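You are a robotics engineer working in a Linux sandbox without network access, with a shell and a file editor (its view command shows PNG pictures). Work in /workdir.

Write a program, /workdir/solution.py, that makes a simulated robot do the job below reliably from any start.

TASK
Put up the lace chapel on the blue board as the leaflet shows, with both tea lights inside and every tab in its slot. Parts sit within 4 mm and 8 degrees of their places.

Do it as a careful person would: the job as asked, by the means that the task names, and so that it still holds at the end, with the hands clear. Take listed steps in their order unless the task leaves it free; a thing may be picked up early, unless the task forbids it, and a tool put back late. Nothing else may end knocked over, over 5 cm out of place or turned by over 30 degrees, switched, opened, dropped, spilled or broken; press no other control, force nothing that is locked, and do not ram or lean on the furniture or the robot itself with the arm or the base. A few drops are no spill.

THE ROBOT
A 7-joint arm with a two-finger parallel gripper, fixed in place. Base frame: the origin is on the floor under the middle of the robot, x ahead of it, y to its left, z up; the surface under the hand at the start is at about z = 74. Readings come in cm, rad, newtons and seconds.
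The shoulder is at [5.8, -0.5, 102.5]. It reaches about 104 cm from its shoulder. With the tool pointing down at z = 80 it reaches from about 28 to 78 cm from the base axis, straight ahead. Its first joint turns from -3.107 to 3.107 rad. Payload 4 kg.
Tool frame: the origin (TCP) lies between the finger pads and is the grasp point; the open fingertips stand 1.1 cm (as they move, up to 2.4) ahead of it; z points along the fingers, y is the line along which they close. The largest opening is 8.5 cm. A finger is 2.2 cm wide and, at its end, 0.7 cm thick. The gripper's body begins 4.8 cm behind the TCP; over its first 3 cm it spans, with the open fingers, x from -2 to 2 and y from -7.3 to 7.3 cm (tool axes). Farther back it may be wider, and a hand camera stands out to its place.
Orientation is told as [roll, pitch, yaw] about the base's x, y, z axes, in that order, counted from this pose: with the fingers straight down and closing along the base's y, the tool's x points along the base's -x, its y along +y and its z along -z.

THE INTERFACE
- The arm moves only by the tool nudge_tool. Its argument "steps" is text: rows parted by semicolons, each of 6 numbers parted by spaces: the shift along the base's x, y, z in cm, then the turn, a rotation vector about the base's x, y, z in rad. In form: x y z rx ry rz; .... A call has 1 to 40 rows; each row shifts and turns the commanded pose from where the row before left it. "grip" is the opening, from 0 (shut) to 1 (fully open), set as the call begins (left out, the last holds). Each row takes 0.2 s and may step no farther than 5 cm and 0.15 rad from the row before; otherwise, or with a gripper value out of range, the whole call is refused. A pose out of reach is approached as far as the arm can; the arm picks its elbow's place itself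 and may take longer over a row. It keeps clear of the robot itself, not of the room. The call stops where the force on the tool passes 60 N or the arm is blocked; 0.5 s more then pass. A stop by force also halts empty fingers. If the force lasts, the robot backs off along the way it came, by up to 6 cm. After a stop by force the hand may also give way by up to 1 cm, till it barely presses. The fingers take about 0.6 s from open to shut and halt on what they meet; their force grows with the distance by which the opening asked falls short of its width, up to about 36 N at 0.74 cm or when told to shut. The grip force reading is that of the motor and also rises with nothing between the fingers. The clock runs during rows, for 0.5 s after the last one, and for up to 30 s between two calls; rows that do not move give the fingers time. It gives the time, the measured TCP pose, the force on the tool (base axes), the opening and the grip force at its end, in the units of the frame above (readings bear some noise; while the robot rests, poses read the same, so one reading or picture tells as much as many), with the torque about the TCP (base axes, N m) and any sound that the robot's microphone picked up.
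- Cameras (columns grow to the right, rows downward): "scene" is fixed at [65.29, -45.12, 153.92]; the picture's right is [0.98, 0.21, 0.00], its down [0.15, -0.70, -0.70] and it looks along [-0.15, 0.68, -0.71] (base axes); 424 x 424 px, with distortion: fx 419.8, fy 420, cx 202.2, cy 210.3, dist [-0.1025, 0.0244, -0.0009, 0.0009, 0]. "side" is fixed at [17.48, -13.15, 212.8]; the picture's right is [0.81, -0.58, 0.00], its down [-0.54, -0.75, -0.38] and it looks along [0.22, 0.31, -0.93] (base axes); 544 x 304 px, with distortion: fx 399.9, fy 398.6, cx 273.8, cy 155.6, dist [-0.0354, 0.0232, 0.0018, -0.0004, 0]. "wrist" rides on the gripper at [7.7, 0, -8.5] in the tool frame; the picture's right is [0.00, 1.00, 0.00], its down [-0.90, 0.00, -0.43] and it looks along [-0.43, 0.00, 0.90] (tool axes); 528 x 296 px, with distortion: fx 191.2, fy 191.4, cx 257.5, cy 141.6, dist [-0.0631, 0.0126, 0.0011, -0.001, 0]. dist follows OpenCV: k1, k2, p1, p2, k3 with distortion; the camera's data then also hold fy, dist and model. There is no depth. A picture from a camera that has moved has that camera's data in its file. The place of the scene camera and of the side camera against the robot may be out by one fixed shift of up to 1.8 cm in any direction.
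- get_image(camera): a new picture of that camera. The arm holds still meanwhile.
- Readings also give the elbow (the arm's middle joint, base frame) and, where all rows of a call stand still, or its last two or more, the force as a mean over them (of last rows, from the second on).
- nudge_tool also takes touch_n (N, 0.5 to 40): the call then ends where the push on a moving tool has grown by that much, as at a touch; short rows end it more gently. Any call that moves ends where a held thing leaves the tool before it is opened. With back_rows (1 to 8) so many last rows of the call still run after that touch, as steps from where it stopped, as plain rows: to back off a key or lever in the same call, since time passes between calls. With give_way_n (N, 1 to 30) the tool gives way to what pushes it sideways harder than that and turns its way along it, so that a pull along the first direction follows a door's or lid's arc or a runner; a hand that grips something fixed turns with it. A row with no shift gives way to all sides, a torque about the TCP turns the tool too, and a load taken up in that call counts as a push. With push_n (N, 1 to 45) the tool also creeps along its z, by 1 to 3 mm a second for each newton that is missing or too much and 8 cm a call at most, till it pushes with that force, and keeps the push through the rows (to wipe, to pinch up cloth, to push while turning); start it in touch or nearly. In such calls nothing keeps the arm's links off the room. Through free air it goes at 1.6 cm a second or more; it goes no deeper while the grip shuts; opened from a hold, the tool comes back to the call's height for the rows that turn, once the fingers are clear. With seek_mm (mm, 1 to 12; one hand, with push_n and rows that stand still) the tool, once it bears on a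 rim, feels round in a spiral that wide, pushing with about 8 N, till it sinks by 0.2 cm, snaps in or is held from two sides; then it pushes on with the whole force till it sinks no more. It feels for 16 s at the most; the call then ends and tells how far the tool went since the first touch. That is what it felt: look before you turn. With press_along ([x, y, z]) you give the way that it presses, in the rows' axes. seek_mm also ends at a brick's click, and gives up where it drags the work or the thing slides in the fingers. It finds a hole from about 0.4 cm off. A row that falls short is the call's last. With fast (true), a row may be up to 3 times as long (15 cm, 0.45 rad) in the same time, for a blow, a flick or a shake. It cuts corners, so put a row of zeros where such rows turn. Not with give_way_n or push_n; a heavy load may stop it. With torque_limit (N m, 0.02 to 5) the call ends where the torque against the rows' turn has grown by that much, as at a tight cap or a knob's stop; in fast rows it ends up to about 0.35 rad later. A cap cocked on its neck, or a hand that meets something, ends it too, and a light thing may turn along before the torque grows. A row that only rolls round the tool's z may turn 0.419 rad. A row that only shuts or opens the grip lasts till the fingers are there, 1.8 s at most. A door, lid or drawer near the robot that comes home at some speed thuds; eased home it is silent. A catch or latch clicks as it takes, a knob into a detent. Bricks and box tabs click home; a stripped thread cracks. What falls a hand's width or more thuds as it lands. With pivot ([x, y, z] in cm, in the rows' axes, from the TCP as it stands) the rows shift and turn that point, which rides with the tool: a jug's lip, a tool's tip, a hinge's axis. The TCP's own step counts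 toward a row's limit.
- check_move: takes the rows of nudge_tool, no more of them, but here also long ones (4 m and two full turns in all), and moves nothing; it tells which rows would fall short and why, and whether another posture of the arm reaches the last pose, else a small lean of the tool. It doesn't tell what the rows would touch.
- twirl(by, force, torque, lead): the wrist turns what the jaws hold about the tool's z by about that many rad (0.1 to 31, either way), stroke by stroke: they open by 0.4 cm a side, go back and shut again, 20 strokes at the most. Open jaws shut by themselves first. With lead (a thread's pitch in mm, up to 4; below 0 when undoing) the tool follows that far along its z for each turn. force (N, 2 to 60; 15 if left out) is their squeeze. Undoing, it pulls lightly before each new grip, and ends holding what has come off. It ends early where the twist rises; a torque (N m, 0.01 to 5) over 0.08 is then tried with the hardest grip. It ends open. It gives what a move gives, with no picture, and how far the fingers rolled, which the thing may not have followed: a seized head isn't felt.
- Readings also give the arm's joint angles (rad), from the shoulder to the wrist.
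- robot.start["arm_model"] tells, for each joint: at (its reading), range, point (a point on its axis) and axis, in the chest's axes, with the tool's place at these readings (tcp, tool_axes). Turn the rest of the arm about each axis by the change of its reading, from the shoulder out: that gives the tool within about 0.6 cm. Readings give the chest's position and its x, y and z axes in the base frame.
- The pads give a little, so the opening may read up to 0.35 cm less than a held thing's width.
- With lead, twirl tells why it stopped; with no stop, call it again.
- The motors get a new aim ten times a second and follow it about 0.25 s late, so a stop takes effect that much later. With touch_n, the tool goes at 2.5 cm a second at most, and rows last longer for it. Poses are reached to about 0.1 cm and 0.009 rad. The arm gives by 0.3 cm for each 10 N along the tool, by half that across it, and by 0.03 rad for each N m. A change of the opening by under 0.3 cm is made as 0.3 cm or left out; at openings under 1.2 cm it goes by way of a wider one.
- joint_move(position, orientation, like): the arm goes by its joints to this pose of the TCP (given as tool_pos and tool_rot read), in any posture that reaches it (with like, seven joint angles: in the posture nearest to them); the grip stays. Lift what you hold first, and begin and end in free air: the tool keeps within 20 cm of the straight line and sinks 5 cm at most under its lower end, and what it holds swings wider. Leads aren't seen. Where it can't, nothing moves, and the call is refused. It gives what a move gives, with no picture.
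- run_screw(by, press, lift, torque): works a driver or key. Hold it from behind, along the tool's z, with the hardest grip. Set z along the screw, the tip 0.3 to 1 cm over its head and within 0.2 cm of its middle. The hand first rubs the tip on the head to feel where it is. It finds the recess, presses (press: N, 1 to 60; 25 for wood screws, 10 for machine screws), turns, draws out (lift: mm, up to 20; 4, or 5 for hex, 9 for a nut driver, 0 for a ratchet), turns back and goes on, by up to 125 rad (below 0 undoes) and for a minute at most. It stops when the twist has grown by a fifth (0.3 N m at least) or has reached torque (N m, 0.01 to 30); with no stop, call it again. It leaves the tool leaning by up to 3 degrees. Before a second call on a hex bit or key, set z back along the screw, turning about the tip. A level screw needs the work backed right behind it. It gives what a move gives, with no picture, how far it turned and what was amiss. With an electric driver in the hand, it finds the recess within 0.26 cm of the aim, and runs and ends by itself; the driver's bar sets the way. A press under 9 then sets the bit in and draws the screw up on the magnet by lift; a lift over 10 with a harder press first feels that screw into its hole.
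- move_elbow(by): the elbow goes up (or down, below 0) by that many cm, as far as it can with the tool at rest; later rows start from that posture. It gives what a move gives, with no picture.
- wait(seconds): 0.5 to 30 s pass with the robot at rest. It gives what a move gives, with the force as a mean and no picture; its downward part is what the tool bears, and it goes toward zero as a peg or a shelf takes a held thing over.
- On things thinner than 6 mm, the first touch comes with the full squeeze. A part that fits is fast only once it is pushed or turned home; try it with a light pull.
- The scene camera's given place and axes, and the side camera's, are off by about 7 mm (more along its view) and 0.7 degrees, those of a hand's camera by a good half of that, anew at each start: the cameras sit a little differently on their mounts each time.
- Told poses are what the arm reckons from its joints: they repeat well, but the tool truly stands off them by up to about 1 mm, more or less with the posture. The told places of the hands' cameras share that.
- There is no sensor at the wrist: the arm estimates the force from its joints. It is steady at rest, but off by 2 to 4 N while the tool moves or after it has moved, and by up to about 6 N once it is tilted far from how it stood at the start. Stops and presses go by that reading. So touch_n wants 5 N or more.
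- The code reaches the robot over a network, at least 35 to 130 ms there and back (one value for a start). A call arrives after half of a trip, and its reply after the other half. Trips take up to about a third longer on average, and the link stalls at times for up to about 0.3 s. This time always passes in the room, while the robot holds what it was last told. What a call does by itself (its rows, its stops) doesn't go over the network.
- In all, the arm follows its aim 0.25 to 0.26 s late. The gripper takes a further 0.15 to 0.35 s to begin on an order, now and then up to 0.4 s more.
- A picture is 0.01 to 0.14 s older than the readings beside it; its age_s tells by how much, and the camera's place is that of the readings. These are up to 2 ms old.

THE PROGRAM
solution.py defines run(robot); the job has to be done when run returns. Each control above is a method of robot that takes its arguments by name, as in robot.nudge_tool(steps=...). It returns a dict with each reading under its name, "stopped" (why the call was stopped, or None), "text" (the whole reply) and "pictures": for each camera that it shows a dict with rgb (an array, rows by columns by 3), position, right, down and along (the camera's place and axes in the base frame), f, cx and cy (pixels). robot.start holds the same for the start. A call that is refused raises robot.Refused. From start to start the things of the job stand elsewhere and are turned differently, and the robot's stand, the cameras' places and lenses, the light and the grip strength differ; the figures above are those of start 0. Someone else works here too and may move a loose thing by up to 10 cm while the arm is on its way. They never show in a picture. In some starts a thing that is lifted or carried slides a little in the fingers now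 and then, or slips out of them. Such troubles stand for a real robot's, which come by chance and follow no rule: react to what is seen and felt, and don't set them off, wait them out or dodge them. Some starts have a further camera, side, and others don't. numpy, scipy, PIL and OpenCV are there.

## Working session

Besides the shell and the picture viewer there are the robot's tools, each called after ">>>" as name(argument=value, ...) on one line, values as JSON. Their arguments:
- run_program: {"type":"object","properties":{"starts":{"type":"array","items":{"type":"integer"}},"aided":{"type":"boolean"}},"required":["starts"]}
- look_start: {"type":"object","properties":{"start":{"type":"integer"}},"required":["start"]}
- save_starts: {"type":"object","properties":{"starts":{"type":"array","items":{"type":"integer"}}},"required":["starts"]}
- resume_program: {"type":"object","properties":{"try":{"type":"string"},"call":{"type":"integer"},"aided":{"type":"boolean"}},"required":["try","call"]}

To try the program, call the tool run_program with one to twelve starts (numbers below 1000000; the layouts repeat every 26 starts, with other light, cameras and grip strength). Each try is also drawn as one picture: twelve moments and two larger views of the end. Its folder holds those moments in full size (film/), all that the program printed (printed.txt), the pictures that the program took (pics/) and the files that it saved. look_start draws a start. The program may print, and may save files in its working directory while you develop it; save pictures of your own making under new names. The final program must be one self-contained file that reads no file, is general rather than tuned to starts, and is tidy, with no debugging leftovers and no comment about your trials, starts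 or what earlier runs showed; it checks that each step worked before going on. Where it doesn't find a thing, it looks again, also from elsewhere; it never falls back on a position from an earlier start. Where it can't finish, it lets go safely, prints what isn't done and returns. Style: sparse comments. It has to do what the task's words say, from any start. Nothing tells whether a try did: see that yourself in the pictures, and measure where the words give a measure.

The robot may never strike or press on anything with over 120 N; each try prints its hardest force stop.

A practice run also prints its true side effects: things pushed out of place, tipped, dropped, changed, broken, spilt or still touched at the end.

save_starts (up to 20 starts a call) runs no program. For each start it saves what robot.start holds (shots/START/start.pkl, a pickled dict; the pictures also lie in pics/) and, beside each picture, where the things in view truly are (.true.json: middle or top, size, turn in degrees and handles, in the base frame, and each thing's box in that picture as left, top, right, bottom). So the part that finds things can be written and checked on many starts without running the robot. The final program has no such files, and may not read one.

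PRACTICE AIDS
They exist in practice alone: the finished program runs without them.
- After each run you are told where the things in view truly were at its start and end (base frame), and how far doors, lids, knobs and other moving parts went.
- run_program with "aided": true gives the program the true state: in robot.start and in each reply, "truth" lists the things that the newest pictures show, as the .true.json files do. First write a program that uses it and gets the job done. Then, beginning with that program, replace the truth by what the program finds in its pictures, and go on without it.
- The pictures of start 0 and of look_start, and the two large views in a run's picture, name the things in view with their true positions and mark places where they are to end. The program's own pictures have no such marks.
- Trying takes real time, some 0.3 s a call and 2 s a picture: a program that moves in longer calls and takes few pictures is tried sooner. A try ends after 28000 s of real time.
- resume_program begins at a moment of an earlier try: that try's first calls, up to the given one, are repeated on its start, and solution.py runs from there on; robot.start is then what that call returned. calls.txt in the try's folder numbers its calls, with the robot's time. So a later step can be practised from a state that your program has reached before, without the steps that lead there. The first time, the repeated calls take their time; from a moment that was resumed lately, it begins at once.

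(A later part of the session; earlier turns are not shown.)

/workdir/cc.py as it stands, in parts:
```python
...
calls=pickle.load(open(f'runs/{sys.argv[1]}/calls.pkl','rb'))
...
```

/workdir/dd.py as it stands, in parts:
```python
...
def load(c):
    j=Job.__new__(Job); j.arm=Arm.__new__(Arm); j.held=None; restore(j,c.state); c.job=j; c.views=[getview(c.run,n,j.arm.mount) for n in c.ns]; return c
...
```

```bash
cd /workdir && cat src/25_fallen.py
```

```text
# ---------------------------------------------------------------- finding a part in any attitude

def grown(mask, size=3):
    return cv2.dilate(mask, np.ones((size, size), np.uint8))


def free_seats(things, kinds):
    taken = [thing.base for thing in things]
    return [seat for plate in things for seat in plate.seats if seat.kind in kinds and seat not in taken]


def open_slots(things):
    return [seat.bodies[0] for seat in free_seats(things, PANELS)]


def evidence(view, kind, things):
    """1 where a pixel looks like a part of this kind that is not among the things, -1 where it is bare, else 0."""
    def cover(*kinds):
        return grown(view.draw([body for thing in things if thing.kind in kinds for body in
                                ([carry(thing.pose, hull('spire'))] if thing.kind == 'spire' else thing.bodies)]))

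    layers, covered = view.layers, cover('leaflet', *HEIGHT)
    light = cv2.GaussianBlur(layers['light'], (0, 0), 0.7)
    warm = cv2.GaussianBlur(layers['r'] - layers['b'], (0, 0), 0.7) / (3 * light + 0.1)
    sure = ~view.fingers
    slots = grown(view.draw([slot[4:] for slot in open_slots(things)]))
    rings = view.draw([carry(seat.pose, circle(2.9, 0.2)) for plate in things for seat in plate.seats
                       if seat.kind == 'tea light'])
    if kind == 'fence':
        blue = view.decks & cover('board') & (1 - covered)
        shown = np.select([cover('narrow rack', 'wide rack') > 0, blue > 0], [layers['gold'], ramp(warm, -0.02, 0.03)],
                          layers['yellow'] * grown(layers['gold'], 15))
        explained = cover(kind, 'leaflet', 'tea light', 'roof', 'spire') | rings
    elif kind in ('fir', 'roof', 'spire'):
        shown = layers['green' if kind == 'fir' else 'red']
        explained = cover('leaflet', *([kind] if kind == 'fir' else ['roof', 'spire']))
    else:
        if kind == 'tea light':
            tint, sign = ramp(warm, 0.17, 0.14), ramp(warm, 0.025, 0.05)
        else:
            rough = cv2.GaussianBlur(abs(light - cv2.medianBlur(light, 5)), (0, 0), 1.3) / np.sqrt(light + 0.1)
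            tint = ramp(warm, 0.14, 0.1) * ramp(light, 0.45, 0.65)
            sign = 1 - grown(ramp(rough / (np.median(rough[sure]) + 1e-4), 3, 1.8))
        decks = 1 - grown(1 - view.decks)
        shown = tint * ramp(warm, -0.09, -0.05) * np.maximum.reduce([sign, ramp(light, 1.4, 1.7), decks]) * (1 - slots)
        sure, explained = sure & (cover(*PLATES) == decks), covered
    shown = cv2.morphologyEx((shown * (1 - explained)).astype(np.float32), cv2.MORPH_CLOSE,
                             np.ones([9 if kind == 'fence' else 5] * 2))
    return cv2.GaussianBlur(sure * (shown * (1 - explained) - (1 - shown) * (1 - (covered | slots))), (0, 0), 0.6)


def mark_evidence(views, kind, things):
    for view in views:
        view.decks = view.draw([thing.bodies[0][4:] for thing in things if thing.kind in PLATES])
        view.hide([body for thing in things if thing.kind in ('roof', 'spire', 'leaflet') for body in thing.bodies])
        view.layers[kind] = evidence(view, kind, things)


def rim_marks(view, T, kind, reach):
    """Finds the outermost change of colour across each point of a silhouette where the evidence for the part ends."""
    points, tangents, across = silhouette(view, T, kind)
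    spots, along, across = carry(T, points), tangents @ T[:3, :3].T, across @ T[:3, :3].T
    offsets = np.arange(-reach - 0.28, reach + 0.29, 0.04)
    *colours, found = [np.nan_to_num(profiles(view, view.layers[layer], spots, along, across, offsets, 0.25))
                       for layer in ('r', 'g', 'b', kind)]
    change = norm(ndimage.gaussian_filter1d(colours, 1.2, order=1, mode='nearest'), axis=0)
    peaks = (change * (change == ndimage.maximum_filter1d(change, 5)))[:, 7:-7]
    peaks *= (np.maximum(found[:, :-14], found[:, 4:-10]) > 0.1) & (found[:, 14:] < -0.3)
    peaks = peaks > 0.004 + 0.5 * peaks.max(1, keepdims=True)
    seen = spots + across * offsets[-8 - peaks[:, ::-1].argmax(1), None]
    visible = (abs(found[:, len(offsets) // 2 + 7]) > 0.3) & ~view.sunk(spots)
    return Marks(view, points, tangents, seen, visible, peaks.any(1))


def overlap(views, kind, T):
    """How well a part's silhouettes coincide with the evidence near them, from 0 to 1."""
    common, either = 0, 300
    for view in views:
        bodies = Thing(kind, T).bodies
        for body in bodies:
            body[view.sunk(body), 2] = TABLE + DECK
        inside, found = view.draw(bodies), view.layers[kind]
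        common += found[inside > 0].clip(0).sum()
        either += found[grown(inside, 25) > 0].clip(0).sum() - found[inside > 0].clip(None, 0).sum()
    return common / either


class Volume:
    """The views' evidence for a part, less that of earlier views, gathered on a grid of cells round a point."""

    def __init__(self, views, earlier, kind, things, centre, span):
        self.cell = max(0.25, span / 100)
        self.origin, self.middle = np.r_[centre[:2] - span, TABLE - 1], middle(kind)
        self.points = 0.94 * (cloud(kind) - self.middle)
        shape = (np.array([2 * span, 2 * span, 24]) / self.cell).astype(int)
        grid = self.origin + self.cell * np.moveaxis(np.indices(shape), 0, -1)
        now, before = [sum(np.nan_to_num(view.read(view.layers[kind], grid)) * ~view.sunk(grid) / len(group)
                           for view in group) for group in (views, earlier)]
        self.values = now - np.maximum(before, 0)
        self.values[(grid[..., 2] < TABLE - 0.2) | (norm(grid[..., :2], axis=-1) < 22)] = -2
        lonely = KDTree(clouds(things)[:, :2]).query(grid[:, :, :1, :2])[0]
        self.values[(lonely > 12) & (grid[..., 2] > TABLE + 11) | (lonely > 35)] = -2

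        def fill(body, margin, value):
            box = tuple(map(slice, self.index(body.min(0) - 1), self.index(body.max(0) + 1)))
            self.values[box][outside(body, grid[box]) < margin] = value

        for thing in things:
            for body in thing.bodies:
                fill(body, *((-0.2, -2) if thing.kind in PLATES else (0.02, -0.3)))
        for slot in open_slots(things):
            fill(slot, 0.25, 0.1)

    def index(self, points):
        return np.clip(np.rint((points - self.origin) / self.cell).astype(int), 0, np.array(self.values.shape) - 1)

    def score(self, turns, middles, stride=1):
        index = self.index(self.points[::stride] @ np.swapaxes(turns, -1, -2) + middles[..., None, :])
        return self.values[index[..., 0], index[..., 1], index[..., 2]].mean(-1)

    def guesses(self, level=None):
        """Poses that suit the evidence, from random ones that are improved step by step; flat ones if at a level."""
        random = np.random.default_rng(0)
        odds = np.maximum(ndimage.uniform_filter(np.maximum(self.values, 0) ** 3, 9), 1e-12).ravel()
        cells = np.unravel_index(random.choice(len(odds), 40000, p=odds / odds.sum()), self.values.shape)
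        middles, turns = self.origin + self.cell * np.transpose(cells), Rotation.random(40000, random).as_matrix()
        stride, free = len(self.points) // 50 + 1, np.isin(ANY, LEVEL if level else ANY)
        if level:
            middles[:, 2] = level + THICK / 2
            turns = Rotation.from_rotvec(random.uniform(-PI, PI, (40000, 1)) * Z).as_matrix() @ turn(PI / 2 * X)[:3, :3]
        for keep, rounds, size in ((3000, 30, 0.7), (600, 100, 0.4), (150, 200, 0.2)):
            scores = self.score(turns, middles, stride)
            best = np.argsort(-scores)[:keep]
            turns, middles, stride = turns[best], middles[best], stride if keep > 150 else 1
            scores = self.score(turns, middles, stride)
            for _ in range(rounds):
                step = size * free * random.normal(size=(keep, 6)) * random.random((keep, 6)) ** 2
                tried = Rotation.from_rotvec(step[:, 3:] * 0.6).as_matrix() @ turns, middles + 2 * step[:, :3]
                new = self.score(*tried, stride)
                up = new > scores
                turns[up], middles[up], scores[up] = tried[0][up], tried[1][up], new[up]
        return [shift(spot) @ turn(Rotation.from_matrix(R).as_rotvec()) @ shift(-self.middle)
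                for spot, R in zip(middles, turns)]


def apart(kind, A, B):
    """How far a part's corners lie apart in two poses, whichever way round it is."""
    return min(norm(carry(A, hull(kind)) - carry(T, hull(kind)), axis=1).max() for T in B @ symmetries(kind))


def oddness(kind, T, things):
    """Above 0 for a pose in which a part would float or be sunk into a plate."""
    points = carry(T, cloud(kind))
    sunk = np.zeros(len(points), bool)
    for plate in [thing for thing in things if thing.kind in PLATES]:
        sunk |= (abs(carry(inv(plate.pose), points)) < np.r_[PLATES[plate.kind], DECK] - 0.4).all(1)
        for seat in [seat for seat in plate.seats if seat.kind in PANELS]:
            sunk &= (abs(carry(inv(seat.pose), points))[:, :2] > [PANELS[seat.kind][0][0] + 0.35, 0.5]).any(1)
    support = min(points[:, 2].min() - TABLE, KDTree(clouds(things)).query(points)[0].min())
    return min(1.5, 0.05 * sunk.sum()) + 0.5 * (support > 1.5)


def find_fallen(views, earlier, kind, things, centre, span=18, hints=()):
    """A score, over 1 for a clear sighting, and the likeliest pose of a part that is not among the things.
    What already showed in the earlier views is something else."""
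    mark_evidence(views, kind, things)
    volume = Volume(views, earlier, kind, things, centre, span)
    pivot = shift(np.concatenate(pieces(kind)).max(0) * Z / 2)
    seats = [seat.pose for seat in free_seats(things, [kind])]

    def fitted(T):
        T, count, _, share = refine(views, kind, T, reaches=(0.8, 0.5, 0.3, 0.2, 0.15), prior=0.3, free=ANY)
        score = share * min(1, count / 80) + overlap(views, kind, T)
        if kind == 'tea light':
            score *= 0.8 + 0.4 * np.mean([np.nan_to_num(view.read('yellow', carry(T, [2.4 * Z]))) for view in views])
        score += 0.25 * any(apart(kind, T, seat) < 0.5 for seat in seats)
        score -= oddness(kind, T, things) + overlap(earlier, kind, T)
        trace('   fit %.2f' % score, count, round(share, 2), T[:3, 3].round(1), T[:3, 2].round(2), 'old %.2f' % overlap(earlier, kind, T))
        return score, T

    def best(poses, count):
        guesses = []
        for T in sorted(poses, key=lambda T: oddness(kind, T, things) - overlap(views, kind, T)):
            if len(guesses) < count and all(apart(kind, T, other) > 0.8 for other in guesses):
                guesses.append(T)
        first = max(map(fitted, guesses), key=itemgetter(0))
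        turned = [first[1] @ pivot @ turn(quarters * PI / 2 * Y) @ inv(pivot) for quarters in range(4)]
        return max([first, *map(fitted, turned)], key=itemgetter(0))

    found = [best([*volume.guesses(), *hints, *[raised(T, 0.9) for T in seats]], 6)]
    found += [fitted(T) for T in seats if overlap(views, kind, T) > 0.2]
    if kind in PANELS:
        found.append(best(volume.guesses(TABLE) + volume.guesses(TABLE + DECK), 3))
    return max(found, key=itemgetter(0))


def grounded(kind, T, things):
    """A measured pose, set right where the part nearly stands in a slot or lies on the table and the decks."""
    if kind in PANELS and abs(T[2, 1]) < 0.7:
        for seat in free_seats(things, [kind]):
            twist, error = seat_error(seat, T)
            if (abs(error) < [1.5, 0.3, 1, 0.12, 0.4, 0.1]).all():
                return seat.pose @ moved(twist, error * [1, 0, 1, 0, 1, 0])
        return T
    if kind == 'tea light' and abs(T[2, 2]) < 0.98:
        T = T @ turn(np.arctan2(T[2, 1], T[2, 0]) * Z)
    points = np.r_[dotted(outline(kind), 0.1)[0], cloud(kind)] if kind in PANELS else cloud(kind)
    points, pivot = carry(T, points) - (kind in PANELS) * THICK / 2 * Z, carry(T, middle(kind))
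    decks = [outside(thing.bodies[0][4:, :2], points[:, :2]) < 0 for thing in things if thing.kind in PLATES]
    room = np.minimum(points[:, 2] - TABLE - DECK * np.any(decks, 0), 0.35)
    lever = np.c_[np.ones(len(points)), np.cross(points - pivot, Z)[:, :2] * (kind in PANELS)]
    fit = linprog(X, np.r_[-lever, lever], np.r_[room, np.full(len(room), 0.35)], bounds=(-1, 1))
    if not fit.success or room.min() == 0.35:
        return T
    return shift(pivot + fit.x[0] * Z) @ turn(np.r_[fit.x[1:], 0] * (kind in PANELS)) @ shift(-pivot) @ T


def seat_error(seat, T):
    """The turn in which a part at this pose sits in a seat, and how far it is off, in the seat's axes."""
    local = inv(seat.pose) @ T
    twist = min(symmetries(seat.kind), key=lambda U: norm(gap(U, local)[3:]))
    return twist, gap(twist, local) * [1, 1, 1, 1, 1, seat.kind != 'tea light']
```

```bash
cd /workdir && cat cc.py lg.py rs.py ed.py | head -80; python3 - <<'E'
import pickle,glob
for f in sorted(glob.glob('runs/02[0-3]_*/calls.pkl')):
    c=pickle.load(open(f,'rb'))
    for n,name,k,o in c:
        if 'out of reach' in o.get('text','') or (o.get('stopped') and 'as was asked' not in o['stopped'] and 'left the tool' not in o['stopped']):
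            t=o['text']; i=t.find('out of reach')
            print(f,n,name,len(k.get('steps','').split(';')),o.get('stopped'),'|',t[max(0,i-100):i+250].replace('\n',' ') if i>=0 else '')
E
```

```text
import pickle,sys,numpy as np
calls=pickle.load(open(f'runs/{sys.argv[1]}/calls.pkl','rb'))
ns=eval(sys.argv[2]); key=sys.argv[3] if len(sys.argv)>3 else None
for n,a,k,o in calls:
    if n in ns:
        if a=='get_image':
            if key: print(n,[(t['name'],t['centre'],t.get('tilt'),t.get('foot_top_z')) for t in o.get('truth',[]) if key in t['name']])
            continue
        rows=np.array([r.split() for r in k['steps'].split(';')],float) if 'steps' in k else np.zeros((1,6))
        print(n,a[:5],len(rows),rows.sum(0)[:3].round(2),{x:round(y,2) for x,y in k.items() if x in('grip','touch_n')},o['tool_pos'],o['force'],o['grip_width'],o['finger_force'],(o['stopped'] or '')[:50],o.get('sound',''))
import sys,re
run,lo,hi=sys.argv[1],int(sys.argv[2]),int(sys.argv[3]); skip=sys.argv[4] if len(sys.argv)>4 else 'go over|   fit|   h |row 1.}|snap'
for l in open(f'runs/{run}/log.txt'):
    try: n=int(l[:4])
    except ValueError: continue
    if lo<=n<=hi and not re.search(skip,l):
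        l=re.sub(r', \[0.0, 0.0, 0.0, 1.0\]\]\)| q \[.*|np.float64|; the commanded.*','',l.rstrip()); print(re.sub(r'(\.\d\d)\d+',r'\1',re.sub(' +',' ',l[:4]+l[11:]))[:170])
import sys,glob,re,numpy as np
# compact story of mishaps
for d in sorted(glob.glob('runs/'+sys.argv[1])):
    print('#',d[5:]); out=[]; lo,hi=(int(sys.argv[2]),int(sys.argv[3])) if len(sys.argv)>2 else (0,1e9); odd=False
    def flush():
        global out,odd
        if odd: print(' '.join(out))
        out=[]; odd=False
    tries=0
    for l in open(d+'/log.txt'):
        try: n=int(l[:4])
        except ValueError: continue
        if not lo<=n<=hi: continue
        s=l[12:].strip(); w=s.split()
        if not w: continue
        if tries and w[0] not in('TRY','h','SLID','sight','!!','others'): out.append('t%d'%tries); odd|=tries>4; tries=0
        if w[0]=='==': flush(); out.append('%d %s:'%(n,s[3:].split(' [')[0]))
        elif w[0]=='FORCED': out.append('F'); odd=True
        elif w[0]=='FOUND':
            k,T=eval(s[s.index('('):]); T=np.array(T); out.append('[%d %s %s %.0f° z%.1f]'%(n,k[:2],w[1],np.degrees(np.arccos(T[2,2].clip(-1,1))),T[2,3]-74)); odd=True
        elif w[0]=='RESCUE':
            a,b=eval(re.search(r'w (\(.*?\)) at',s).group(1)); out.append('R%.0f:%s>%s'%(float(w[2]),'scoop' if b==2.5 else 'face' if b==1.3 else 'pinch%g'%a,'deck' if ' deck ' in s else w[-1]))
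        elif w[0]=='gripped' and odd: out.append('g'+w[1])
        elif w[0]=='TRY': tries+=1
        elif w[0]=='TROUBLE' and 'forced' not in s: out.append('!%d %s!'%(n,re.sub(r'stopped in row \d+: |the ','',s[8:].split(' [')[0])[:30])); odd=True
        elif w[0] in('PUSH','GAVE','MOVED','ELSEWHERE'): out.append(w[0]); odd=True
    flush()
import glob
def rep(old,new,count=1):
    hits=[f for f in sorted(glob.glob('/workdir/src/*.py')) if old in open(f).read()]
    assert len(hits)==1,(hits,old)
    s=open(hits[0]).read(); assert count==0 or s.count(old)==count,(s.count(old),old)
    open(hits[0],'w').write(s.replace(old,new))
def between(a,b,new):
    hits=[f for f in sorted(glob.glob('/workdir/src/*.py')) if a in open(f).read()]
    assert len(hits)==1,(hits,a)
    s=open(hits[0]).read(); i=s.index(a); j=s.index(b,i+1) if b else len(s)
    open(hits[0],'w').write(s[:i]+new+s[j:])
runs/020_start13/calls.pkl 17 move_elbow 1 None | : 22.3 joint angles: [0.138, 0.541, 0.531, 1.915, -0.379, 0.791, -1.723] elbow: [27.8, 2.39, 138.4] out of reach, approached as far as the arm can: row 1 chest position: [-0.02, -0.01, 102.47] chest axes: [[1.0, 0.0, 0.0], [0.0, 1.0, 0.0], [0.0, 0.0, 1.0]]
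runs/020_start13/calls.pkl 30 move_elbow 1 None |  22.1 joint angles: [-0.307, 0.508, -0.101, 1.904, 0.075, 0.735, 2.03] elbow: [25.31, -6.7, 139.29] out of reach, approached as far as the arm can: row 1 chest position: [-0.02, -0.01, 102.47] chest axes: [[1.0, 0.0, 0.0], [0.0, 1.0, 0.0], [0.0, 0.0, 1.0]]
runs/020_start13/calls.pkl 47 move_elbow 1 None | orce: 21.8 joint angles: [0.909, 0.291, 0.778, 2.416, 1.508, 0.3, -2.274] elbow: [14.2, 9.4, 142.7] out of reach, approached as far as the arm can: row 1 chest position: [-0.02, -0.01, 102.47] chest axes: [[1.0, 0.0, 0.0], [0.0, 1.0, 0.0], [0.0, 0.0, 1.0]]
runs/020_start13/calls.pkl 70 move_elbow 1 None | 0.0 joint angles: [-1.941, 0.379, -0.579, 2.265, 0.932, -0.133, -0.473] elbow: [-0.1, -14.0, 141.7] out of reach, approached as far as the arm can: row 1 chest position: [-0.02, -0.01, 102.47] chest axes: [[1.0, 0.0, 0.0], [0.0, 1.0, 0.0], [0.0, 0.0, 1.0]]
runs/020_start13/calls.pkl 79 move_elbow 1 None | : 0.0 joint angles: [-1.794, 0.225, -0.693, 2.211, 0.223, 0.414, 1.573] elbow: [3.29, -8.6, 143.59] out of reach, approached as far as the arm can: row 1 chest position: [-0.02, -0.01, 102.47] chest axes: [[1.0, 0.0, 0.0], [0.0, 1.0, 0.0], [0.0, 0.0, 1.0]]
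runs/020_start13/calls.pkl 201 move_elbow 1 None | .0 joint angles: [-1.799, 0.353, -0.374, 2.255, 1.36, -0.234, -0.853] elbow: [2.21, -13.81, 141.98] out of reach, approached as far as the arm can: row 1 chest position: [-0.02, -0.01, 102.47] chest axes: [[1.0, 0.0, 0.0], [0.0, 1.0, 0.0], [0.0, 0.0, 1.0]]
runs/020_start13/calls.pkl 204 move_elbow 1 None | e: 0.0 joint angles: [-1.272, 0.77, -0.169, 1.133, 0.12, 1.25, 0.195] elbow: [14.09, -28.1, 132.81] out of reach, approached as far as the arm can: row 1 chest position: [-0.02, -0.01, 102.47] chest axes: [[1.0, 0.0, 0.0], [0.0, 1.0, 0.0], [0.0, 0.0, 1.0]]
runs/020_start13/calls.pkl 209 move_elbow 1 None | : 0.0 joint angles: [-1.391, 0.227, -0.36, 2.159, 0.082, 0.419, 1.658] elbow: [7.11, -9.19, 143.49] out of reach, approached as far as the arm can: row 1 chest position: [-0.02, -0.01, 102.47] chest axes: [[1.0, 0.0, 0.0], [0.0, 1.0, 0.0], [0.0, 0.0, 1.0]]
runs/020_start13/calls.pkl 230 move_elbow 1 None | 0.2 joint angles: [-1.904, 0.382, -0.508, 2.234, 1.358, -0.171, -0.848] elbow: [0.39, -14.3, 141.6] out of reach, approached as far as the arm can: row 1 chest position: [-0.02, -0.01, 102.47] chest axes: [[1.0, 0.0, 0.0], [0.0, 1.0, 0.0], [0.0, 0.0, 1.0]]
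runs/020_start13/calls.pkl 235 move_elbow 1 None | : 0.0 joint angles: [-1.33, 0.389, -0.559, 1.97, 0.468, 0.522, 0.344] elbow: [9.09, -15.39, 141.49] out of reach, approached as far as the arm can: row 1 chest position: [-0.02, -0.01, 102.47] chest axes: [[1.0, 0.0, 0.0], [0.0, 1.0, 0.0], [0.0, 0.0, 1.0]]
runs/020_start13/calls.pkl 238 move_elbow 1 None | : 0.1 joint angles: [-1.705, 0.297, -0.747, 2.14, 0.398, 0.456, 1.363] elbow: [3.71, -11.71, 142.8] out of reach, approached as far as the arm can: row 1 chest position: [-0.02, -0.01, 102.47] chest axes: [[1.0, 0.0, 0.0], [0.0, 1.0, 0.0], [0.0, 0.0, 1.0]]
runs/020_start13/calls.pkl 259 move_elbow 1 None | 0.0 joint angles: [-1.778, 0.372, -0.351, 2.213, 1.433, -0.223, -0.948] elbow: [2.3, -14.7, 141.79] out of reach, approached as far as the arm can: row 1 chest position: [-0.02, -0.01, 102.47] chest axes: [[1.0, 0.0, 0.0], [0.0, 1.0, 0.0], [0.0, 0.0, 1.0]]
runs/020_start13/calls.pkl 266 move_elbow 1 None | 0.0 joint angles: [-1.726, 0.319, -0.763, 2.115, 0.421, 0.471, 1.346] elbow: [3.31, -12.49, 142.62] out of reach, approached as far as the arm can: row 1 chest position: [-0.02, -0.01, 102.47] chest axes: [[1.0, 0.0, 0.0], [0.0, 1.0, 0.0], [0.0, 0.0, 1.0]]
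runs/020_start13/calls.pkl 273 nudge_tool 3 stopped in row 2: the force on the tool passed its limit at 60 N (the readings are from after the stop); the commanded pose is now the measured one | 
runs/020_start13/calls.pkl 286 move_elbow 1 None |  0.1 joint angles: [-1.805, 0.382, -0.386, 2.206, 1.417, -0.204, -0.93] elbow: [1.89, -14.9, 141.6] out of reach, approached as far as the arm can: row 1 chest position: [-0.02, -0.01, 102.47] chest axes: [[1.0, 0.0, 0.0], [0.0, 1.0, 0.0], [0.0, 0.0, 1.0]] stops so far: 1, the hardest at 60 N
runs/020_start13/calls.pkl 293 move_elbow 1 None | e: 0.0 joint angles: [-1.735, 0.33, -0.768, 2.107, 0.431, 0.476, 1.34] elbow: [3.1, -12.91, 142.41] out of reach, approached as far as the arm can: row 1 chest position: [-0.02, -0.01, 102.47] chest axes: [[1.0, 0.0, 0.0], [0.0, 1.0, 0.0], [0.0, 0.0, 1.0]] stops so far: 1, the hardest at 60 N
runs/020_start6/calls.pkl 29 move_elbow 1 None | : 20.5 joint angles: [0.454, 0.614, -0.175, 1.698, 0.136, 0.84, 1.981] elbow: [27.98, 10.1, 136.89] out of reach, approached as far as the arm can: row 1 chest position: [-0.01, -0.0, 102.47] chest axes: [[1.0, 0.0, 0.0], [0.0, 1.0, 0.0], [0.0, 0.0, 1.0]]
runs/020_start6/calls.pkl 38 move_elbow 1 None |  20.4 joint angles: [-0.424, 0.105, -1.194, 2.372, -0.016, 0.398, 1.923] elbow: [9.09, -2.4, 144.4] out of reach, approached as far as the arm can: row 1 chest position: [-0.01, -0.0, 102.47] chest axes: [[1.0, 0.0, 0.0], [0.0, 1.0, 0.0], [0.0, 0.0, 1.0]]
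runs/020_start6/calls.pkl 45 move_elbow 1 None | 0.4 joint angles: [-1.004, 0.51, -0.81, 2.161, 0.372, -0.003, 0.216] elbow: [16.21, -17.41, 139.42] out of reach, approached as far as the arm can: row 1 chest position: [-0.01, -0.0, 102.47] chest axes: [[1.0, 0.0, 0.0], [0.0, 1.0, 0.0], [0.0, 0.0, 1.0]]
runs/020_start6/calls.pkl 48 move_elbow 1 None |  20.7 joint angles: [-0.082, 0.255, -0.26, 2.108, 0.108, 0.443, 1.562] elbow: [16.39, -1.4, 143.19] out of reach, approached as far as the arm can: row 1 chest position: [-0.01, -0.0, 102.47] chest axes: [[1.0, 0.0, 0.0], [0.0, 1.0, 0.0], [0.0, 0.0, 1.0]]
runs/020_start6/calls.pkl 69 move_elbow 1 None | : 0.1 joint angles: [-0.126, 0.497, -0.489, 2.025, -1.103, 0.058, 1.524] elbow: [25.6, -3.1, 139.6] out of reach, approached as far as the arm can: row 1 chest position: [-0.01, -0.0, 102.47] chest axes: [[1.0, 0.0, 0.0], [0.0, 1.0, 0.0], [0.0, 0.0, 1.0]]
runs/020_start6/calls.pkl 223 move_elbow 1 None | e: 0.0 joint angles: [0.866, 0.712, 0.403, 1.271, -0.279, 1.213, 0.22] elbow: [24.4, 20.71, 134.19] out of reach, approached as far as the arm can: row 1 chest position: [-0.01, -0.0, 102.47] chest axes: [[1.0, 0.0, 0.0], [0.0, 1.0, 0.0], [0.0, 0.0, 1.0]]
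runs/020_start6/calls.pkl 226 move_elbow 1 None | : 0.1 joint angles: [1.169, 0.349, 0.641, 2.026, -0.48, 0.525, -1.141] elbow: [12.4, 13.29, 141.91] out of reach, approached as far as the arm can: row 1 chest position: [-0.01, -0.0, 102.47] chest axes: [[1.0, 0.0, 0.0], [0.0, 1.0, 0.0], [0.0, 0.0, 1.0]]
runs/020_start6/calls.pkl 229 move_elbow 1 None | 0.1 joint angles: [-0.155, 0.469, -0.578, 2.108, -0.134, -0.03, 0.524] elbow: [24.38, -3.49, 140.2] out of reach, approached as far as the arm can: row 1 chest position: [-0.01, -0.0, 102.47] chest axes: [[1.0, 0.0, 0.0], [0.0, 1.0, 0.0], [0.0, 0.0, 1.0]]
runs/020_start6/calls.pkl 238 move_elbow 1 None | e: 0.1 joint angles: [0.777, 0.618, -0.145, 1.421, 0.094, 1.11, 0.536] elbow: [23.71, 16.71, 136.8] out of reach, approached as far as the arm can: row 1 chest position: [-0.01, -0.0, 102.47] chest axes: [[1.0, 0.0, 0.0], [0.0, 1.0, 0.0], [0.0, 0.0, 1.0]]
runs/020_start6/calls.pkl 280 move_elbow 1 None | 0.0 joint angles: [-0.049, 0.44, -0.396, 2.101, 1.258, -0.091, -0.895] elbow: [23.68, -1.4, 140.61] out of reach, approached as far as the arm can: row 1 chest position: [-0.01, -0.0, 102.47] chest axes: [[1.0, 0.0, 0.0], [0.0, 1.0, 0.0], [0.0, 0.0, 1.0]]
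runs/020_start6/calls.pkl 283 move_elbow 1 None |  0.0 joint angles: [0.756, 0.859, -0.079, 0.942, 0.061, 1.344, -0.168] elbow: [29.51, 21.49, 130.0] out of reach, approached as far as the arm can: row 1 chest position: [-0.01, -0.0, 102.47] chest axes: [[1.0, 0.0, 0.0], [0.0, 1.0, 0.0], [0.0, 0.0, 1.0]]
runs/020_start6/calls.pkl 292 move_elbow 1 None | e: 0.1 joint angles: [0.201, 0.333, -0.391, 2.014, 0.201, 0.478, 1.538] elbow: [19.41, 2.11, 142.3] out of reach, approached as far as the arm can: row 1 chest position: [-0.01, -0.0, 102.47] chest axes: [[1.0, 0.0, 0.0], [0.0, 1.0, 0.0], [0.0, 0.0, 1.0]]
runs/021_start10/calls.pkl 15 move_elbow 1 None |  33.4 joint angles: [-0.295, 0.497, 0.464, 1.459, -0.229, 1.244, 0.199] elbow: [25.18, -6.5, 139.3] out of reach, approached as far as the arm can: row 1 chest position: [-0.02, -0.01, 102.51] chest axes: [[1.0, 0.0, 0.0], [0.0, 1.0, 0.0], [0.0, 0.0, 1.0]]
runs/021_start10/calls.pkl 18 move_elbow 1 None | 33.3 joint angles: [-0.337, 0.651, 0.394, 1.655, -0.305, 0.901, -1.831] elbow: [30.1, -9.08, 135.8] out of reach, approached as far as the arm can: row 1 chest position: [-0.02, -0.01, 102.51] chest axes: [[1.0, 0.0, 0.0], [0.0, 1.0, 0.0], [0.0, 0.0, 1.0]]
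runs/021_start10/calls.pkl 31 move_elbow 1 None |  33.5 joint angles: [-0.768, 0.654, -0.286, 1.644, 0.227, 0.876, 1.906] elbow: [23.9, -18.1, 136.0] out of reach, approached as far as the arm can: row 1 chest position: [-0.02, -0.01, 102.51] chest axes: [[1.0, 0.0, 0.0], [0.0, 1.0, 0.0], [0.0, 0.0, 1.0]]
runs/021_start10/calls.pkl 38 move_elbow 1 None |  33.5 joint angles: [0.112, 0.201, -0.583, 2.22, 0.668, 0.623, -1.375] elbow: [14.09, 0.31, 143.81] out of reach, approached as far as the arm can: row 1 chest position: [-0.02, -0.01, 102.51] chest axes: [[1.0, 0.0, 0.0], [0.0, 1.0, 0.0], [0.0, 0.0, 1.0]]
runs/021_start10/calls.pkl 41 move_elbow 1 None | 3.9 joint angles: [-0.435, 0.946, -0.098, 0.806, 0.133, 1.686, 0.981] elbow: [36.69, -14.9, 127.21] out of reach, approached as far as the arm can: row 1 chest position: [-0.02, -0.01, 102.51] chest axes: [[1.0, 0.0, 0.0], [0.0, 1.0, 0.0], [0.0, 0.0, 1.0]]
runs/021_start10/calls.pkl 50 move_elbow 1 None | 2.9 joint angles: [-1.676, 0.557, -0.374, 1.88, -0.853, 0.166, 1.309] elbow: [3.09, -21.79, 138.27] out of reach, approached as far as the arm can: row 1 chest position: [-0.03, -0.01, 102.51] chest axes: [[1.0, 0.0, 0.0], [0.0, 1.0, 0.0], [0.0, 0.0, 1.0]]
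runs/021_start10/calls.pkl 74 move_elbow 1 None | : 0.1 joint angles: [-0.201, 0.408, 0.63, 2.196, -1.101, -0.065, 0.646] elbow: [22.6, -4.02, 141.0] out of reach, approached as far as the arm can: row 1 chest position: [-0.02, -0.01, 102.51] chest axes: [[1.0, 0.0, 0.0], [0.0, 1.0, 0.0], [0.0, 0.0, 1.0]]
runs/021_start10/calls.pkl 95 move_elbow 1 None | : 0.1 joint angles: [-0.344, 0.393, 0.344, 2.157, 1.546, 0.237, -2.058] elbow: [21.2, -5.99, 141.3] out of reach, approached as far as the arm can: row 1 chest position: [-0.02, -0.01, 102.51] chest axes: [[1.0, 0.0, 0.0], [0.0, 1.0, 0.0], [0.0, 0.0, 1.0]]
runs/021_start10/calls.pkl 98 move_elbow 1 None | 1 joint angles: [-0.962, 0.346, 0.133, 2.217, -0.342, -0.113, 0.222] elbow: [13.71, -12.01, 142.12] out of reach, approached as far as the arm can: row 1 chest position: [-0.02, -0.01, 102.51] chest axes: [[1.0, 0.0, 0.0], [0.0, 1.0, 0.0], [0.0, 0.0, 1.0]]
runs/021_start10/calls.pkl 103 move_elbow 1 None | .1 joint angles: [-1.82, 0.812, -0.319, 1.389, -0.649, 0.977, 1.833] elbow: [-2.11, -29.29, 131.61] out of reach, approached as far as the arm can: row 1 chest position: [-0.02, -0.01, 102.51] chest axes: [[1.0, 0.0, 0.0], [0.0, 1.0, 0.0], [0.0, 0.0, 1.0]]
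runs/021_start10/calls.pkl 162 move_elbow 1 None |  35.2 joint angles: [-0.513, 0.007, 0.515, 2.409, -0.304, 0.414, -0.19] elbow: [6.21, -0.8, 144.61] out of reach, approached as far as the arm can: row 1 chest position: [-0.02, -0.01, 102.51] chest axes: [[1.0, 0.0, 0.0], [0.0, 1.0, 0.0], [0.0, 0.0, 1.0]]
< truncated lines 95-1008 >
...1 chest position: [0.0, 0.01, 102.48] chest axes: [[1.0, 0.0, 0.0], [0.0, 1.0, 0.0], [0.0, 0.0, 1.0]]
runs/023_start121/calls.pkl 651 move_elbow 1 None | : 0.0 joint angles: [0.949, 0.707, -0.211, 1.326, 0.061, 0.778, 0.244] elbow: [22.29, 21.8, 134.52] out of reach, approached as far as the arm can: row 1 chest position: [0.0, 0.01, 102.48] chest axes: [[1.0, 0.0, 0.0], [0.0, 1.0, 0.0], [0.0, 0.0, 1.0]]
runs/023_start121/calls.pkl 672 move_elbow 1 None | e: 0.0 joint angles: [0.756, 0.583, -0.466, 1.555, 0.283, 1.068, 1.115] elbow: [23.1, 15.31, 137.8] out of reach, approached as far as the arm can: row 1 chest position: [0.0, 0.01, 102.48] chest axes: [[1.0, 0.0, 0.0], [0.0, 1.0, 0.0], [0.0, 0.0, 1.0]]
runs/023_start121/calls.pkl 714 move_elbow 1 None | : 0.1 joint angles: [1.267, 0.935, -0.243, 0.784, 0.197, 1.44, -0.068] elbow: [16.61, 32.1, 127.61] out of reach, approached as far as the arm can: row 1 chest position: [0.0, 0.01, 102.48] chest axes: [[1.0, 0.0, 0.0], [0.0, 1.0, 0.0], [0.0, 0.0, 1.0]]
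runs/023_start121/calls.pkl 731 move_elbow 1 None |  0.0 joint angles: [1.267, 0.923, -0.262, 0.648, 0.208, 1.588, -0.047] elbow: [16.5, 31.81, 127.98] out of reach, approached as far as the arm can: row 1 chest position: [0.0, 0.01, 102.48] chest axes: [[1.0, 0.0, 0.0], [0.0, 1.0, 0.0], [0.0, 0.0, 1.0]]
runs/023_start121/calls.pkl 742 move_elbow 1 None | : 0.2 joint angles: [0.836, 0.695, -0.307, 1.372, 0.113, 0.766, 0.264] elbow: [24.4, 19.49, 134.89] out of reach, approached as far as the arm can: row 1 chest position: [0.0, 0.01, 102.48] chest axes: [[1.0, 0.0, 0.0], [0.0, 1.0, 0.0], [0.0, 0.0, 1.0]]
runs/023_start121/calls.pkl 812 move_elbow 1 None | e: 17.2 joint angles: [0.887, 0.89, -0.52, 0.384, 0.696, 1.974, 1.368] elbow: [27.02, 24.8, 129.21] out of reach, approached as far as the arm can: row 1 chest position: [0.0, 0.01, 102.48] chest axes: [[1.0, 0.0, 0.0], [0.0, 1.0, 0.0], [0.0, 0.0, 1.0]]
runs/023_start122/calls.pkl 29 move_elbow 1 None |  26.5 joint angles: [0.426, 0.792, -0.26, 1.353, 0.215, 1.028, 1.941] elbow: [33.39, 11.81, 132.21] out of reach, approached as far as the arm can: row 1 chest position: [0.01, 0.0, 102.47] chest axes: [[1.0, 0.0, 0.0], [0.0, 1.0, 0.0], [0.0, 0.0, 1.0]]
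runs/023_start122/calls.pkl 44 move_elbow 1 None |  26.5 joint angles: [-0.26, 0.443, -0.497, 1.868, 0.379, 0.555, 1.333] elbow: [22.99, -5.2, 140.61] out of reach, approached as far as the arm can: row 1 chest position: [0.01, 0.0, 102.47] chest axes: [[1.0, 0.0, 0.0], [0.0, 1.0, 0.0], [0.0, 0.0, 1.0]]
runs/023_start122/calls.pkl 47 move_elbow 1 None | 1 joint angles: [-0.627, 0.538, -0.431, 1.934, -0.883, 0.129, 1.353] elbow: [22.89, -13.01, 138.71] out of reach, approached as far as the arm can: row 1 chest position: [0.01, 0.0, 102.47] chest axes: [[1.0, 0.0, 0.0], [0.0, 1.0, 0.0], [0.0, 0.0, 1.0]]
runs/023_start122/calls.pkl 216 move_elbow 1 None | 2 joint angles: [-0.543, 0.504, -0.534, 2.035, -0.834, 0.005, 1.237] elbow: [22.79, -10.91, 139.51] out of reach, approached as far as the arm can: row 1 chest position: [0.01, 0.0, 102.47] chest axes: [[1.0, 0.0, 0.0], [0.0, 1.0, 0.0], [0.0, 0.0, 1.0]]
runs/023_start122/calls.pkl 238 move_elbow 1 None |  27.9 joint angles: [0.89, 0.618, 0.379, 1.337, 0.035, 1.141, -1.292] elbow: [21.89, 18.69, 136.68] out of reach, approached as far as the arm can: row 1 chest position: [0.01, 0.0, 102.47] chest axes: [[1.0, 0.0, 0.0], [0.0, 1.0, 0.0], [0.0, 0.0, 1.0]]
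runs/023_start122/calls.pkl 261 move_elbow 1 None | 1 joint angles: [-0.298, 0.379, -0.394, 2.208, 1.269, -0.168, -0.836] elbow: [20.49, -5.12, 141.69] out of reach, approached as far as the arm can: row 1 chest position: [0.01, 0.0, 102.47] chest axes: [[1.0, 0.0, 0.0], [0.0, 1.0, 0.0], [0.0, 0.0, 1.0]]
runs/023_start122/calls.pkl 272 move_elbow 1 None |  0.0 joint angles: [0.017, 0.195, -0.239, 2.19, -0.098, 0.426, 1.937] elbow: [13.99, -0.39, 143.79] out of reach, approached as far as the arm can: row 1 chest position: [0.01, 0.0, 102.47] chest axes: [[1.0, 0.0, 0.0], [0.0, 1.0, 0.0], [0.0, 0.0, 1.0]]
runs/023_start122/calls.pkl 398 move_elbow 1 None | ce: 0.0 joint angles: [0.578, 0.283, -0.29, 1.927, 0.059, 0.595, 0.094] elbow: [16.0, 5.89, 142.92] out of reach, approached as far as the arm can: row 1 chest position: [0.01, 0.0, 102.47] chest axes: [[1.0, 0.0, 0.0], [0.0, 1.0, 0.0], [0.0, 0.0, 1.0]]
runs/023_start122/calls.pkl 401 move_elbow 1 None | rce: 0.1 joint angles: [1.47, 0.291, 0.531, 2.347, 0.649, -0.206, 0.89] elbow: [7.89, 12.21, 142.7] out of reach, approached as far as the arm can: row 1 chest position: [0.01, 0.0, 102.47] chest axes: [[1.0, 0.0, 0.0], [0.0, 1.0, 0.0], [0.0, 0.0, 1.0]]
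runs/023_start122/calls.pkl 441 move_elbow 1 None | : 0.1 joint angles: [0.412, 1.304, -0.12, 0.389, -0.785, 1.766, 0.297] elbow: [43.4, 15.71, 113.59] out of reach, approached as far as the arm can: row 1 chest position: [0.01, 0.0, 102.47] chest axes: [[1.0, 0.0, 0.0], [0.0, 1.0, 0.0], [0.0, 0.0, 1.0]]
runs/023_start122/calls.pkl 519 move_elbow 1 None | ce: 0.0 joint angles: [1.581, 0.386, 0.719, 1.995, -0.464, 0.539, -1.278] elbow: [6.5, 16.2, 141.3] out of reach, approached as far as the arm can: row 1 chest position: [0.01, 0.0, 102.47] chest axes: [[1.0, 0.0, 0.0], [0.0, 1.0, 0.0], [0.0, 0.0, 1.0]]
runs/023_start122/calls.pkl 548 move_elbow 1 None | : 0.1 joint angles: [0.452, 0.363, -0.515, 1.998, 0.271, 0.487, 1.531] elbow: [19.41, 5.79, 141.91] out of reach, approached as far as the arm can: row 1 chest position: [0.01, 0.0, 102.47] chest axes: [[1.0, 0.0, 0.0], [0.0, 1.0, 0.0], [0.0, 0.0, 1.0]]
runs/023_start122/calls.pkl 718 move_elbow 1 None | e: 0.0 joint angles: [1.255, 0.239, 0.609, 2.457, 1.019, -0.387, -0.005] elbow: [9.78, 9.62, 143.3] out of reach, approached as far as the arm can: row 1 chest position: [0.01, 0.0, 102.47] chest axes: [[1.0, 0.0, 0.0], [0.0, 1.0, 0.0], [0.0, 0.0, 1.0]]
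runs/023_start122/calls.pkl 721 move_elbow 1 None | : 0.0 joint angles: [0.777, 0.262, 0.291, 2.093, 2.651, -0.538, -2.248] elbow: [14.31, 7.41, 143.1] out of reach, approached as far as the arm can: row 1 chest position: [0.01, 0.0, 102.47] chest axes: [[1.0, 0.0, 0.0], [0.0, 1.0, 0.0], [0.0, 0.0, 1.0]]
runs/023_start122/calls.pkl 725 move_elbow 1 None | e: 0.0 joint angles: [1.515, 0.141, 0.944, 2.313, 2.583, -0.483, -0.668] elbow: [7.18, 6.4, 144.09] out of reach, approached as far as the arm can: row 1 chest position: [0.01, 0.0, 102.47] chest axes: [[1.0, 0.0, 0.0], [0.0, 1.0, 0.0], [0.0, 0.0, 1.0]]
runs/023_start122/calls.pkl 754 move_elbow 1 None |  0.1 joint angles: [0.033, 0.349, -0.597, 2.321, 1.038, -0.171, -0.538] elbow: [20.08, -0.2, 142.1] out of reach, approached as far as the arm can: row 1 chest position: [0.01, 0.0, 102.47] chest axes: [[1.0, 0.0, 0.0], [0.0, 1.0, 0.0], [0.0, 0.0, 1.0]]
runs/023_start122/calls.pkl 757 move_elbow 1 None | : 0.0 joint angles: [1.028, 1.087, -0.892, 0.487, 0.672, 2.002, -0.358] elbow: [25.79, 31.3, 122.5] out of reach, approached as far as the arm can: row 1 chest position: [0.01, 0.0, 102.47] chest axes: [[1.0, 0.0, 0.0], [0.0, 1.0, 0.0], [0.0, 0.0, 1.0]]
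runs/023_start122/calls.pkl 760 move_elbow 1 None | rce: 0.0 joint angles: [0.888, 1.016, -0.18, 0.67, 0.175, 1.77, 0.077] elbow: [28.9, 27.39, 124.83] out of reach, approached as far as the arm can: row 1 chest position: [0.01, 0.0, 102.47] chest axes: [[1.0, 0.0, 0.0], [0.0, 1.0, 0.0], [0.0, 0.0, 1.0]]
runs/023_start122/calls.pkl 765 move_elbow 1 None | e: 0.1 joint angles: [0.524, 0.468, -0.529, 1.765, 0.272, 0.983, 1.518] elbow: [22.49, 8.8, 140.21] out of reach, approached as far as the arm can: row 1 chest position: [0.01, 0.0, 102.47] chest axes: [[1.0, 0.0, 0.0], [0.0, 1.0, 0.0], [0.0, 0.0, 1.0]]
runs/023_start122/calls.pkl 768 move_elbow 1 None | e: 0.0 joint angles: [0.164, 0.152, -0.695, 2.283, 0.038, 0.401, 1.803] elbow: [11.98, 0.3, 144.08] out of reach, approached as far as the arm can: row 1 chest position: [0.01, 0.0, 102.47] chest axes: [[1.0, 0.0, 0.0], [0.0, 1.0, 0.0], [0.0, 0.0, 1.0]]
runs/023_start122/calls.pkl 831 move_elbow 1 None | rce: 0.1 joint angles: [1.164, 0.075, 0.527, 2.34, 0.087, 0.396, -1.881] elbow: [8.0, 2.91, 144.41] out of reach, approached as far as the arm can: row 1 chest position: [0.01, 0.0, 102.47] chest axes: [[1.0, 0.0, 0.0], [0.0, 1.0, 0.0], [0.0, 0.0, 1.0]]
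runs/023_start122/calls.pkl 844 move_elbow 1 None | e: 0.0 joint angles: [-0.483, 0.325, -0.562, 2.061, 0.084, 0.483, 0.344] elbow: [17.3, -6.6, 142.5] out of reach, approached as far as the arm can: row 1 chest position: [0.01, 0.0, 102.47] chest axes: [[1.0, 0.0, 0.0], [0.0, 1.0, 0.0], [0.0, 0.0, 1.0]]
runs/023_start122/calls.pkl 866 move_elbow 1 None | 27.3 joint angles: [1.276, 0.447, 0.241, 1.803, -0.37, 0.588, -0.237] elbow: [11.79, 17.41, 140.42] out of reach, approached as far as the arm can: row 1 chest position: [0.01, 0.0, 102.47] chest axes: [[1.0, 0.0, 0.0], [0.0, 1.0, 0.0], [0.0, 0.0, 1.0]]
runs/023_start122/calls.pkl 877 move_elbow 1 None | 7.0 joint angles: [1.299, 0.939, -0.148, 0.784, 0.124, 1.428, -0.037] elbow: [15.68, 32.52, 127.39] out of reach, approached as far as the arm can: row 1 chest position: [0.01, 0.0, 102.47] chest axes: [[1.0, 0.0, 0.0], [0.0, 1.0, 0.0], [0.0, 0.0, 1.0]]
runs/023_start122/calls.pkl 910 move_elbow 1 None | e: 27.3 joint angles: [1.222, 0.958, -0.44, 0.611, 0.358, 1.618, -0.103] elbow: [18.3, 32.0, 126.9] out of reach, approached as far as the arm can: row 1 chest position: [0.01, 0.0, 102.47] chest axes: [[1.0, 0.0, 0.0], [0.0, 1.0, 0.0], [0.0, 0.0, 1.0]]
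runs/023_start122/calls.pkl 919 move_elbow 1 None | : 26.8 joint angles: [0.799, 0.717, -0.384, 1.347, 0.204, 0.784, 0.194] elbow: [25.58, 19.3, 134.4] out of reach, approached as far as the arm can: row 1 chest position: [0.01, 0.0, 102.47] chest axes: [[1.0, 0.0, 0.0], [0.0, 1.0, 0.0], [0.0, 0.0, 1.0]]
runs/023_start122/calls.pkl 939 move_elbow 1 None | e: 27.0 joint angles: [1.079, 1.161, -0.52, 0.353, 0.475, 1.67, 0.115] elbow: [24.67, 33.59, 119.5] out of reach, approached as far as the arm can: row 1 chest position: [0.01, 0.0, 102.47] chest axes: [[1.0, 0.0, 0.0], [0.0, 1.0, 0.0], [0.0, 0.0, 1.0]]
runs/023_start122/calls.pkl 947 move_elbow 1 None | 7.3 joint angles: [-0.033, 1.077, -0.208, 0.499, 0.098, 1.674, -0.719] elbow: [43.02, -1.79, 122.5] out of reach, approached as far as the arm can: row 1 chest position: [0.01, 0.0, 102.47] chest axes: [[1.0, 0.0, 0.0], [0.0, 1.0, 0.0], [0.0, 0.0, 1.0]]
runs/023_start122/calls.pkl 958 move_elbow 1 None | : 27.8 joint angles: [0.888, 0.696, -0.066, 0.689, 0.176, 1.766, 1.541] elbow: [23.4, 20.61, 134.8] out of reach, approached as far as the arm can: row 1 chest position: [0.01, 0.0, 102.47] chest axes: [[1.0, 0.0, 0.0], [0.0, 1.0, 0.0], [0.0, 0.0, 1.0]]
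runs/023_start123/calls.pkl 29 move_elbow 1 None | 28.5 joint angles: [0.401, 0.902, -0.251, 1.112, 0.215, 1.154, 1.967] elbow: [36.49, 12.38, 128.71] out of reach, approached as far as the arm can: row 1 chest position: [0.01, -0.02, 102.5] chest axes: [[1.0, 0.0, 0.0], [0.0, 1.0, 0.0], [0.0, 0.0, 1.0]]
runs/023_start123/calls.pkl 44 move_elbow 1 None | 28.4 joint angles: [-0.429, 0.347, -0.482, 2.016, 0.279, 0.476, 1.473] elbow: [18.5, -6.39, 142.09] out of reach, approached as far as the arm can: row 1 chest position: [0.01, -0.02, 102.5] chest axes: [[1.0, 0.0, 0.0], [0.0, 1.0, 0.0], [0.0, 0.0, 1.0]]
runs/023_start123/calls.pkl 47 move_elbow 1 None |  28.6 joint angles: [-0.628, 0.51, -0.382, 1.97, -1.112, 0.112, 1.524] elbow: [22.1, -12.39, 139.3] out of reach, approached as far as the arm can: row 1 chest position: [0.01, -0.02, 102.5] chest axes: [[1.0, 0.0, 0.0], [0.0, 1.0, 0.0], [0.0, 0.0, 1.0]]
runs/023_start123/calls.pkl 74 move_elbow 1 None | rce: 0.2 joint angles: [0.48, 1.237, 0.52, 0.442, 0.082, 0.93, -0.866] elbow: [41.71, 17.79, 115.9] out of reach, approached as far as the arm can: row 1 chest position: [0.01, -0.02, 102.5] chest axes: [[1.0, 0.0, 0.0], [0.0, 1.0, 0.0], [0.0, 0.0, 1.0]]
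runs/023_start123/calls.pkl 172 move_elbow 1 None | : 0.2 joint angles: [0.499, 0.977, 0.25, 0.731, -0.168, 1.101, -0.927] elbow: [36.91, 16.29, 125.9] out of reach, approached as far as the arm can: row 1 chest position: [0.01, -0.02, 102.5] chest axes: [[1.0, 0.0, 0.0], [0.0, 1.0, 0.0], [0.0, 0.0, 1.0]]
runs/023_start123/calls.pkl 225 move_elbow 1 None | 0.0 joint angles: [-0.246, 0.389, -0.618, 1.984, 0.347, 0.508, 1.496] elbow: [20.99, -4.51, 141.51] out of reach, approached as far as the arm can: row 1 chest position: [0.01, -0.02, 102.5] chest axes: [[1.0, 0.0, 0.0], [0.0, 1.0, 0.0], [0.0, 0.0, 1.0]]
runs/023_start123/calls.pkl 363 move_elbow 1 None | : 0.2 joint angles: [0.986, 0.941, -0.405, 0.768, 0.262, 1.47, 1.421] elbow: [25.17, 27.89, 127.49] out of reach, approached as far as the arm can: row 1 chest position: [0.01, -0.02, 102.5] chest axes: [[1.0, 0.0, 0.0], [0.0, 1.0, 0.0], [0.0, 0.0, 1.0]]
runs/023_start123/calls.pkl 413 move_elbow 1 None | : 0.0 joint angles: [1.077, 0.457, -0.332, 1.744, 0.501, 1.234, 0.756] elbow: [15.2, 15.92, 140.29] out of reach, approached as far as the arm can: row 1 chest position: [0.01, -0.02, 102.5] chest axes: [[1.0, 0.0, 0.0], [0.0, 1.0, 0.0], [0.0, 0.0, 1.0]]
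runs/023_start123/calls.pkl 479 move_elbow 1 None | ce: 0.1 joint angles: [0.291, 0.417, -0.408, 1.89, 0.098, 0.538, 0.272] elbow: [22.3, 4.29, 141.09] out of reach, approached as far as the arm can: row 1 chest position: [0.01, -0.02, 102.5] chest axes: [[1.0, 0.0, 0.0], [0.0, 1.0, 0.0], [0.0, 0.0, 1.0]]
runs/023_start123/calls.pkl 569 move_elbow 1 None | ce: 0.1 joint angles: [0.246, 0.986, -0.283, 0.703, 0.255, 1.506, 2.299] elbow: [40.08, 8.0, 125.8] out of reach, approached as far as the arm can: row 1 chest position: [0.01, -0.02, 102.5] chest axes: [[1.0, 0.0, 0.0], [0.0, 1.0, 0.0], [0.0, 0.0, 1.0]]
runs/023_start123/calls.pkl 676 move_elbow 1 None | ce: 0.1 joint angles: [0.421, 0.323, 0.525, 2.035, -0.55, 0.564, 0.003] elbow: [18.69, 5.0, 142.29] out of reach, approached as far as the arm can: row 1 chest position: [0.01, -0.02, 102.5] chest axes: [[1.0, 0.0, 0.0], [0.0, 1.0, 0.0], [0.0, 0.0, 1.0]]
runs/023_start123/calls.pkl 873 move_elbow 1 None | 29.9 joint angles: [0.977, 0.618, 0.496, 1.475, -0.255, 1.086, -0.869] elbow: [20.3, 20.09, 136.59] out of reach, approached as far as the arm can: row 1 chest position: [0.01, -0.02, 102.5] chest axes: [[1.0, 0.0, 0.0], [0.0, 1.0, 0.0], [0.0, 0.0, 1.0]]
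runs/023_start123/calls.pkl 921 move_elbow 1 None | ce: 0.1 joint angles: [0.302, 0.709, 0.19, 1.054, 0.229, 1.187, -1.096] elbow: [32.39, 7.61, 134.3] out of reach, approached as far as the arm can: row 1 chest position: [0.01, -0.02, 102.5] chest axes: [[1.0, 0.0, 0.0], [0.0, 1.0, 0.0], [0.0, 0.0, 1.0]]
```

```bash
cd /workdir && cat > oor.py <<'E'
import pickle,glob,sys,re
for f in sorted(glob.glob('runs/'+sys.argv[1]+'/calls.pkl')):
    c=pickle.load(open(f,'rb'))
    for n,name,k,o in c:
        if name=='nudge_tool' and 'out of reach' in o.get('text','') or (o.get('stopped') and 'as was asked' not in o['stopped'] and 'left the tool' not in o['stopped']):
            t=o['text']; i=t.find('out of reach')
            print(f[5:-10],n,name[:5],len(k.get('steps','').split(';')),(o.get('stopped') or '')[:70],'|',re.sub('chest pos.*','',t[i+44:i+250].replace('\n',' ')) if i>=0 else '')
E
python3 oor.py '02[23]_*' | cut -c1-260 | head -30
```

```text
023_start115 1232 nudge 7  | an: row 4 (row 4: joint 4, 6 at its end (1 is at the shoulder); short by 1.4 cm and 0.017 rad) joints allow a turn about the tool's z of: [1.92, -4.189] 
023_start116 2631 nudge 8  | an: row 2 (row 2: joint 6 at its end (1 is at the shoulder); short by 1.1 cm and 0.0 rad) joints allow a turn about the tool's z of: [2.793, -3.491] 
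```

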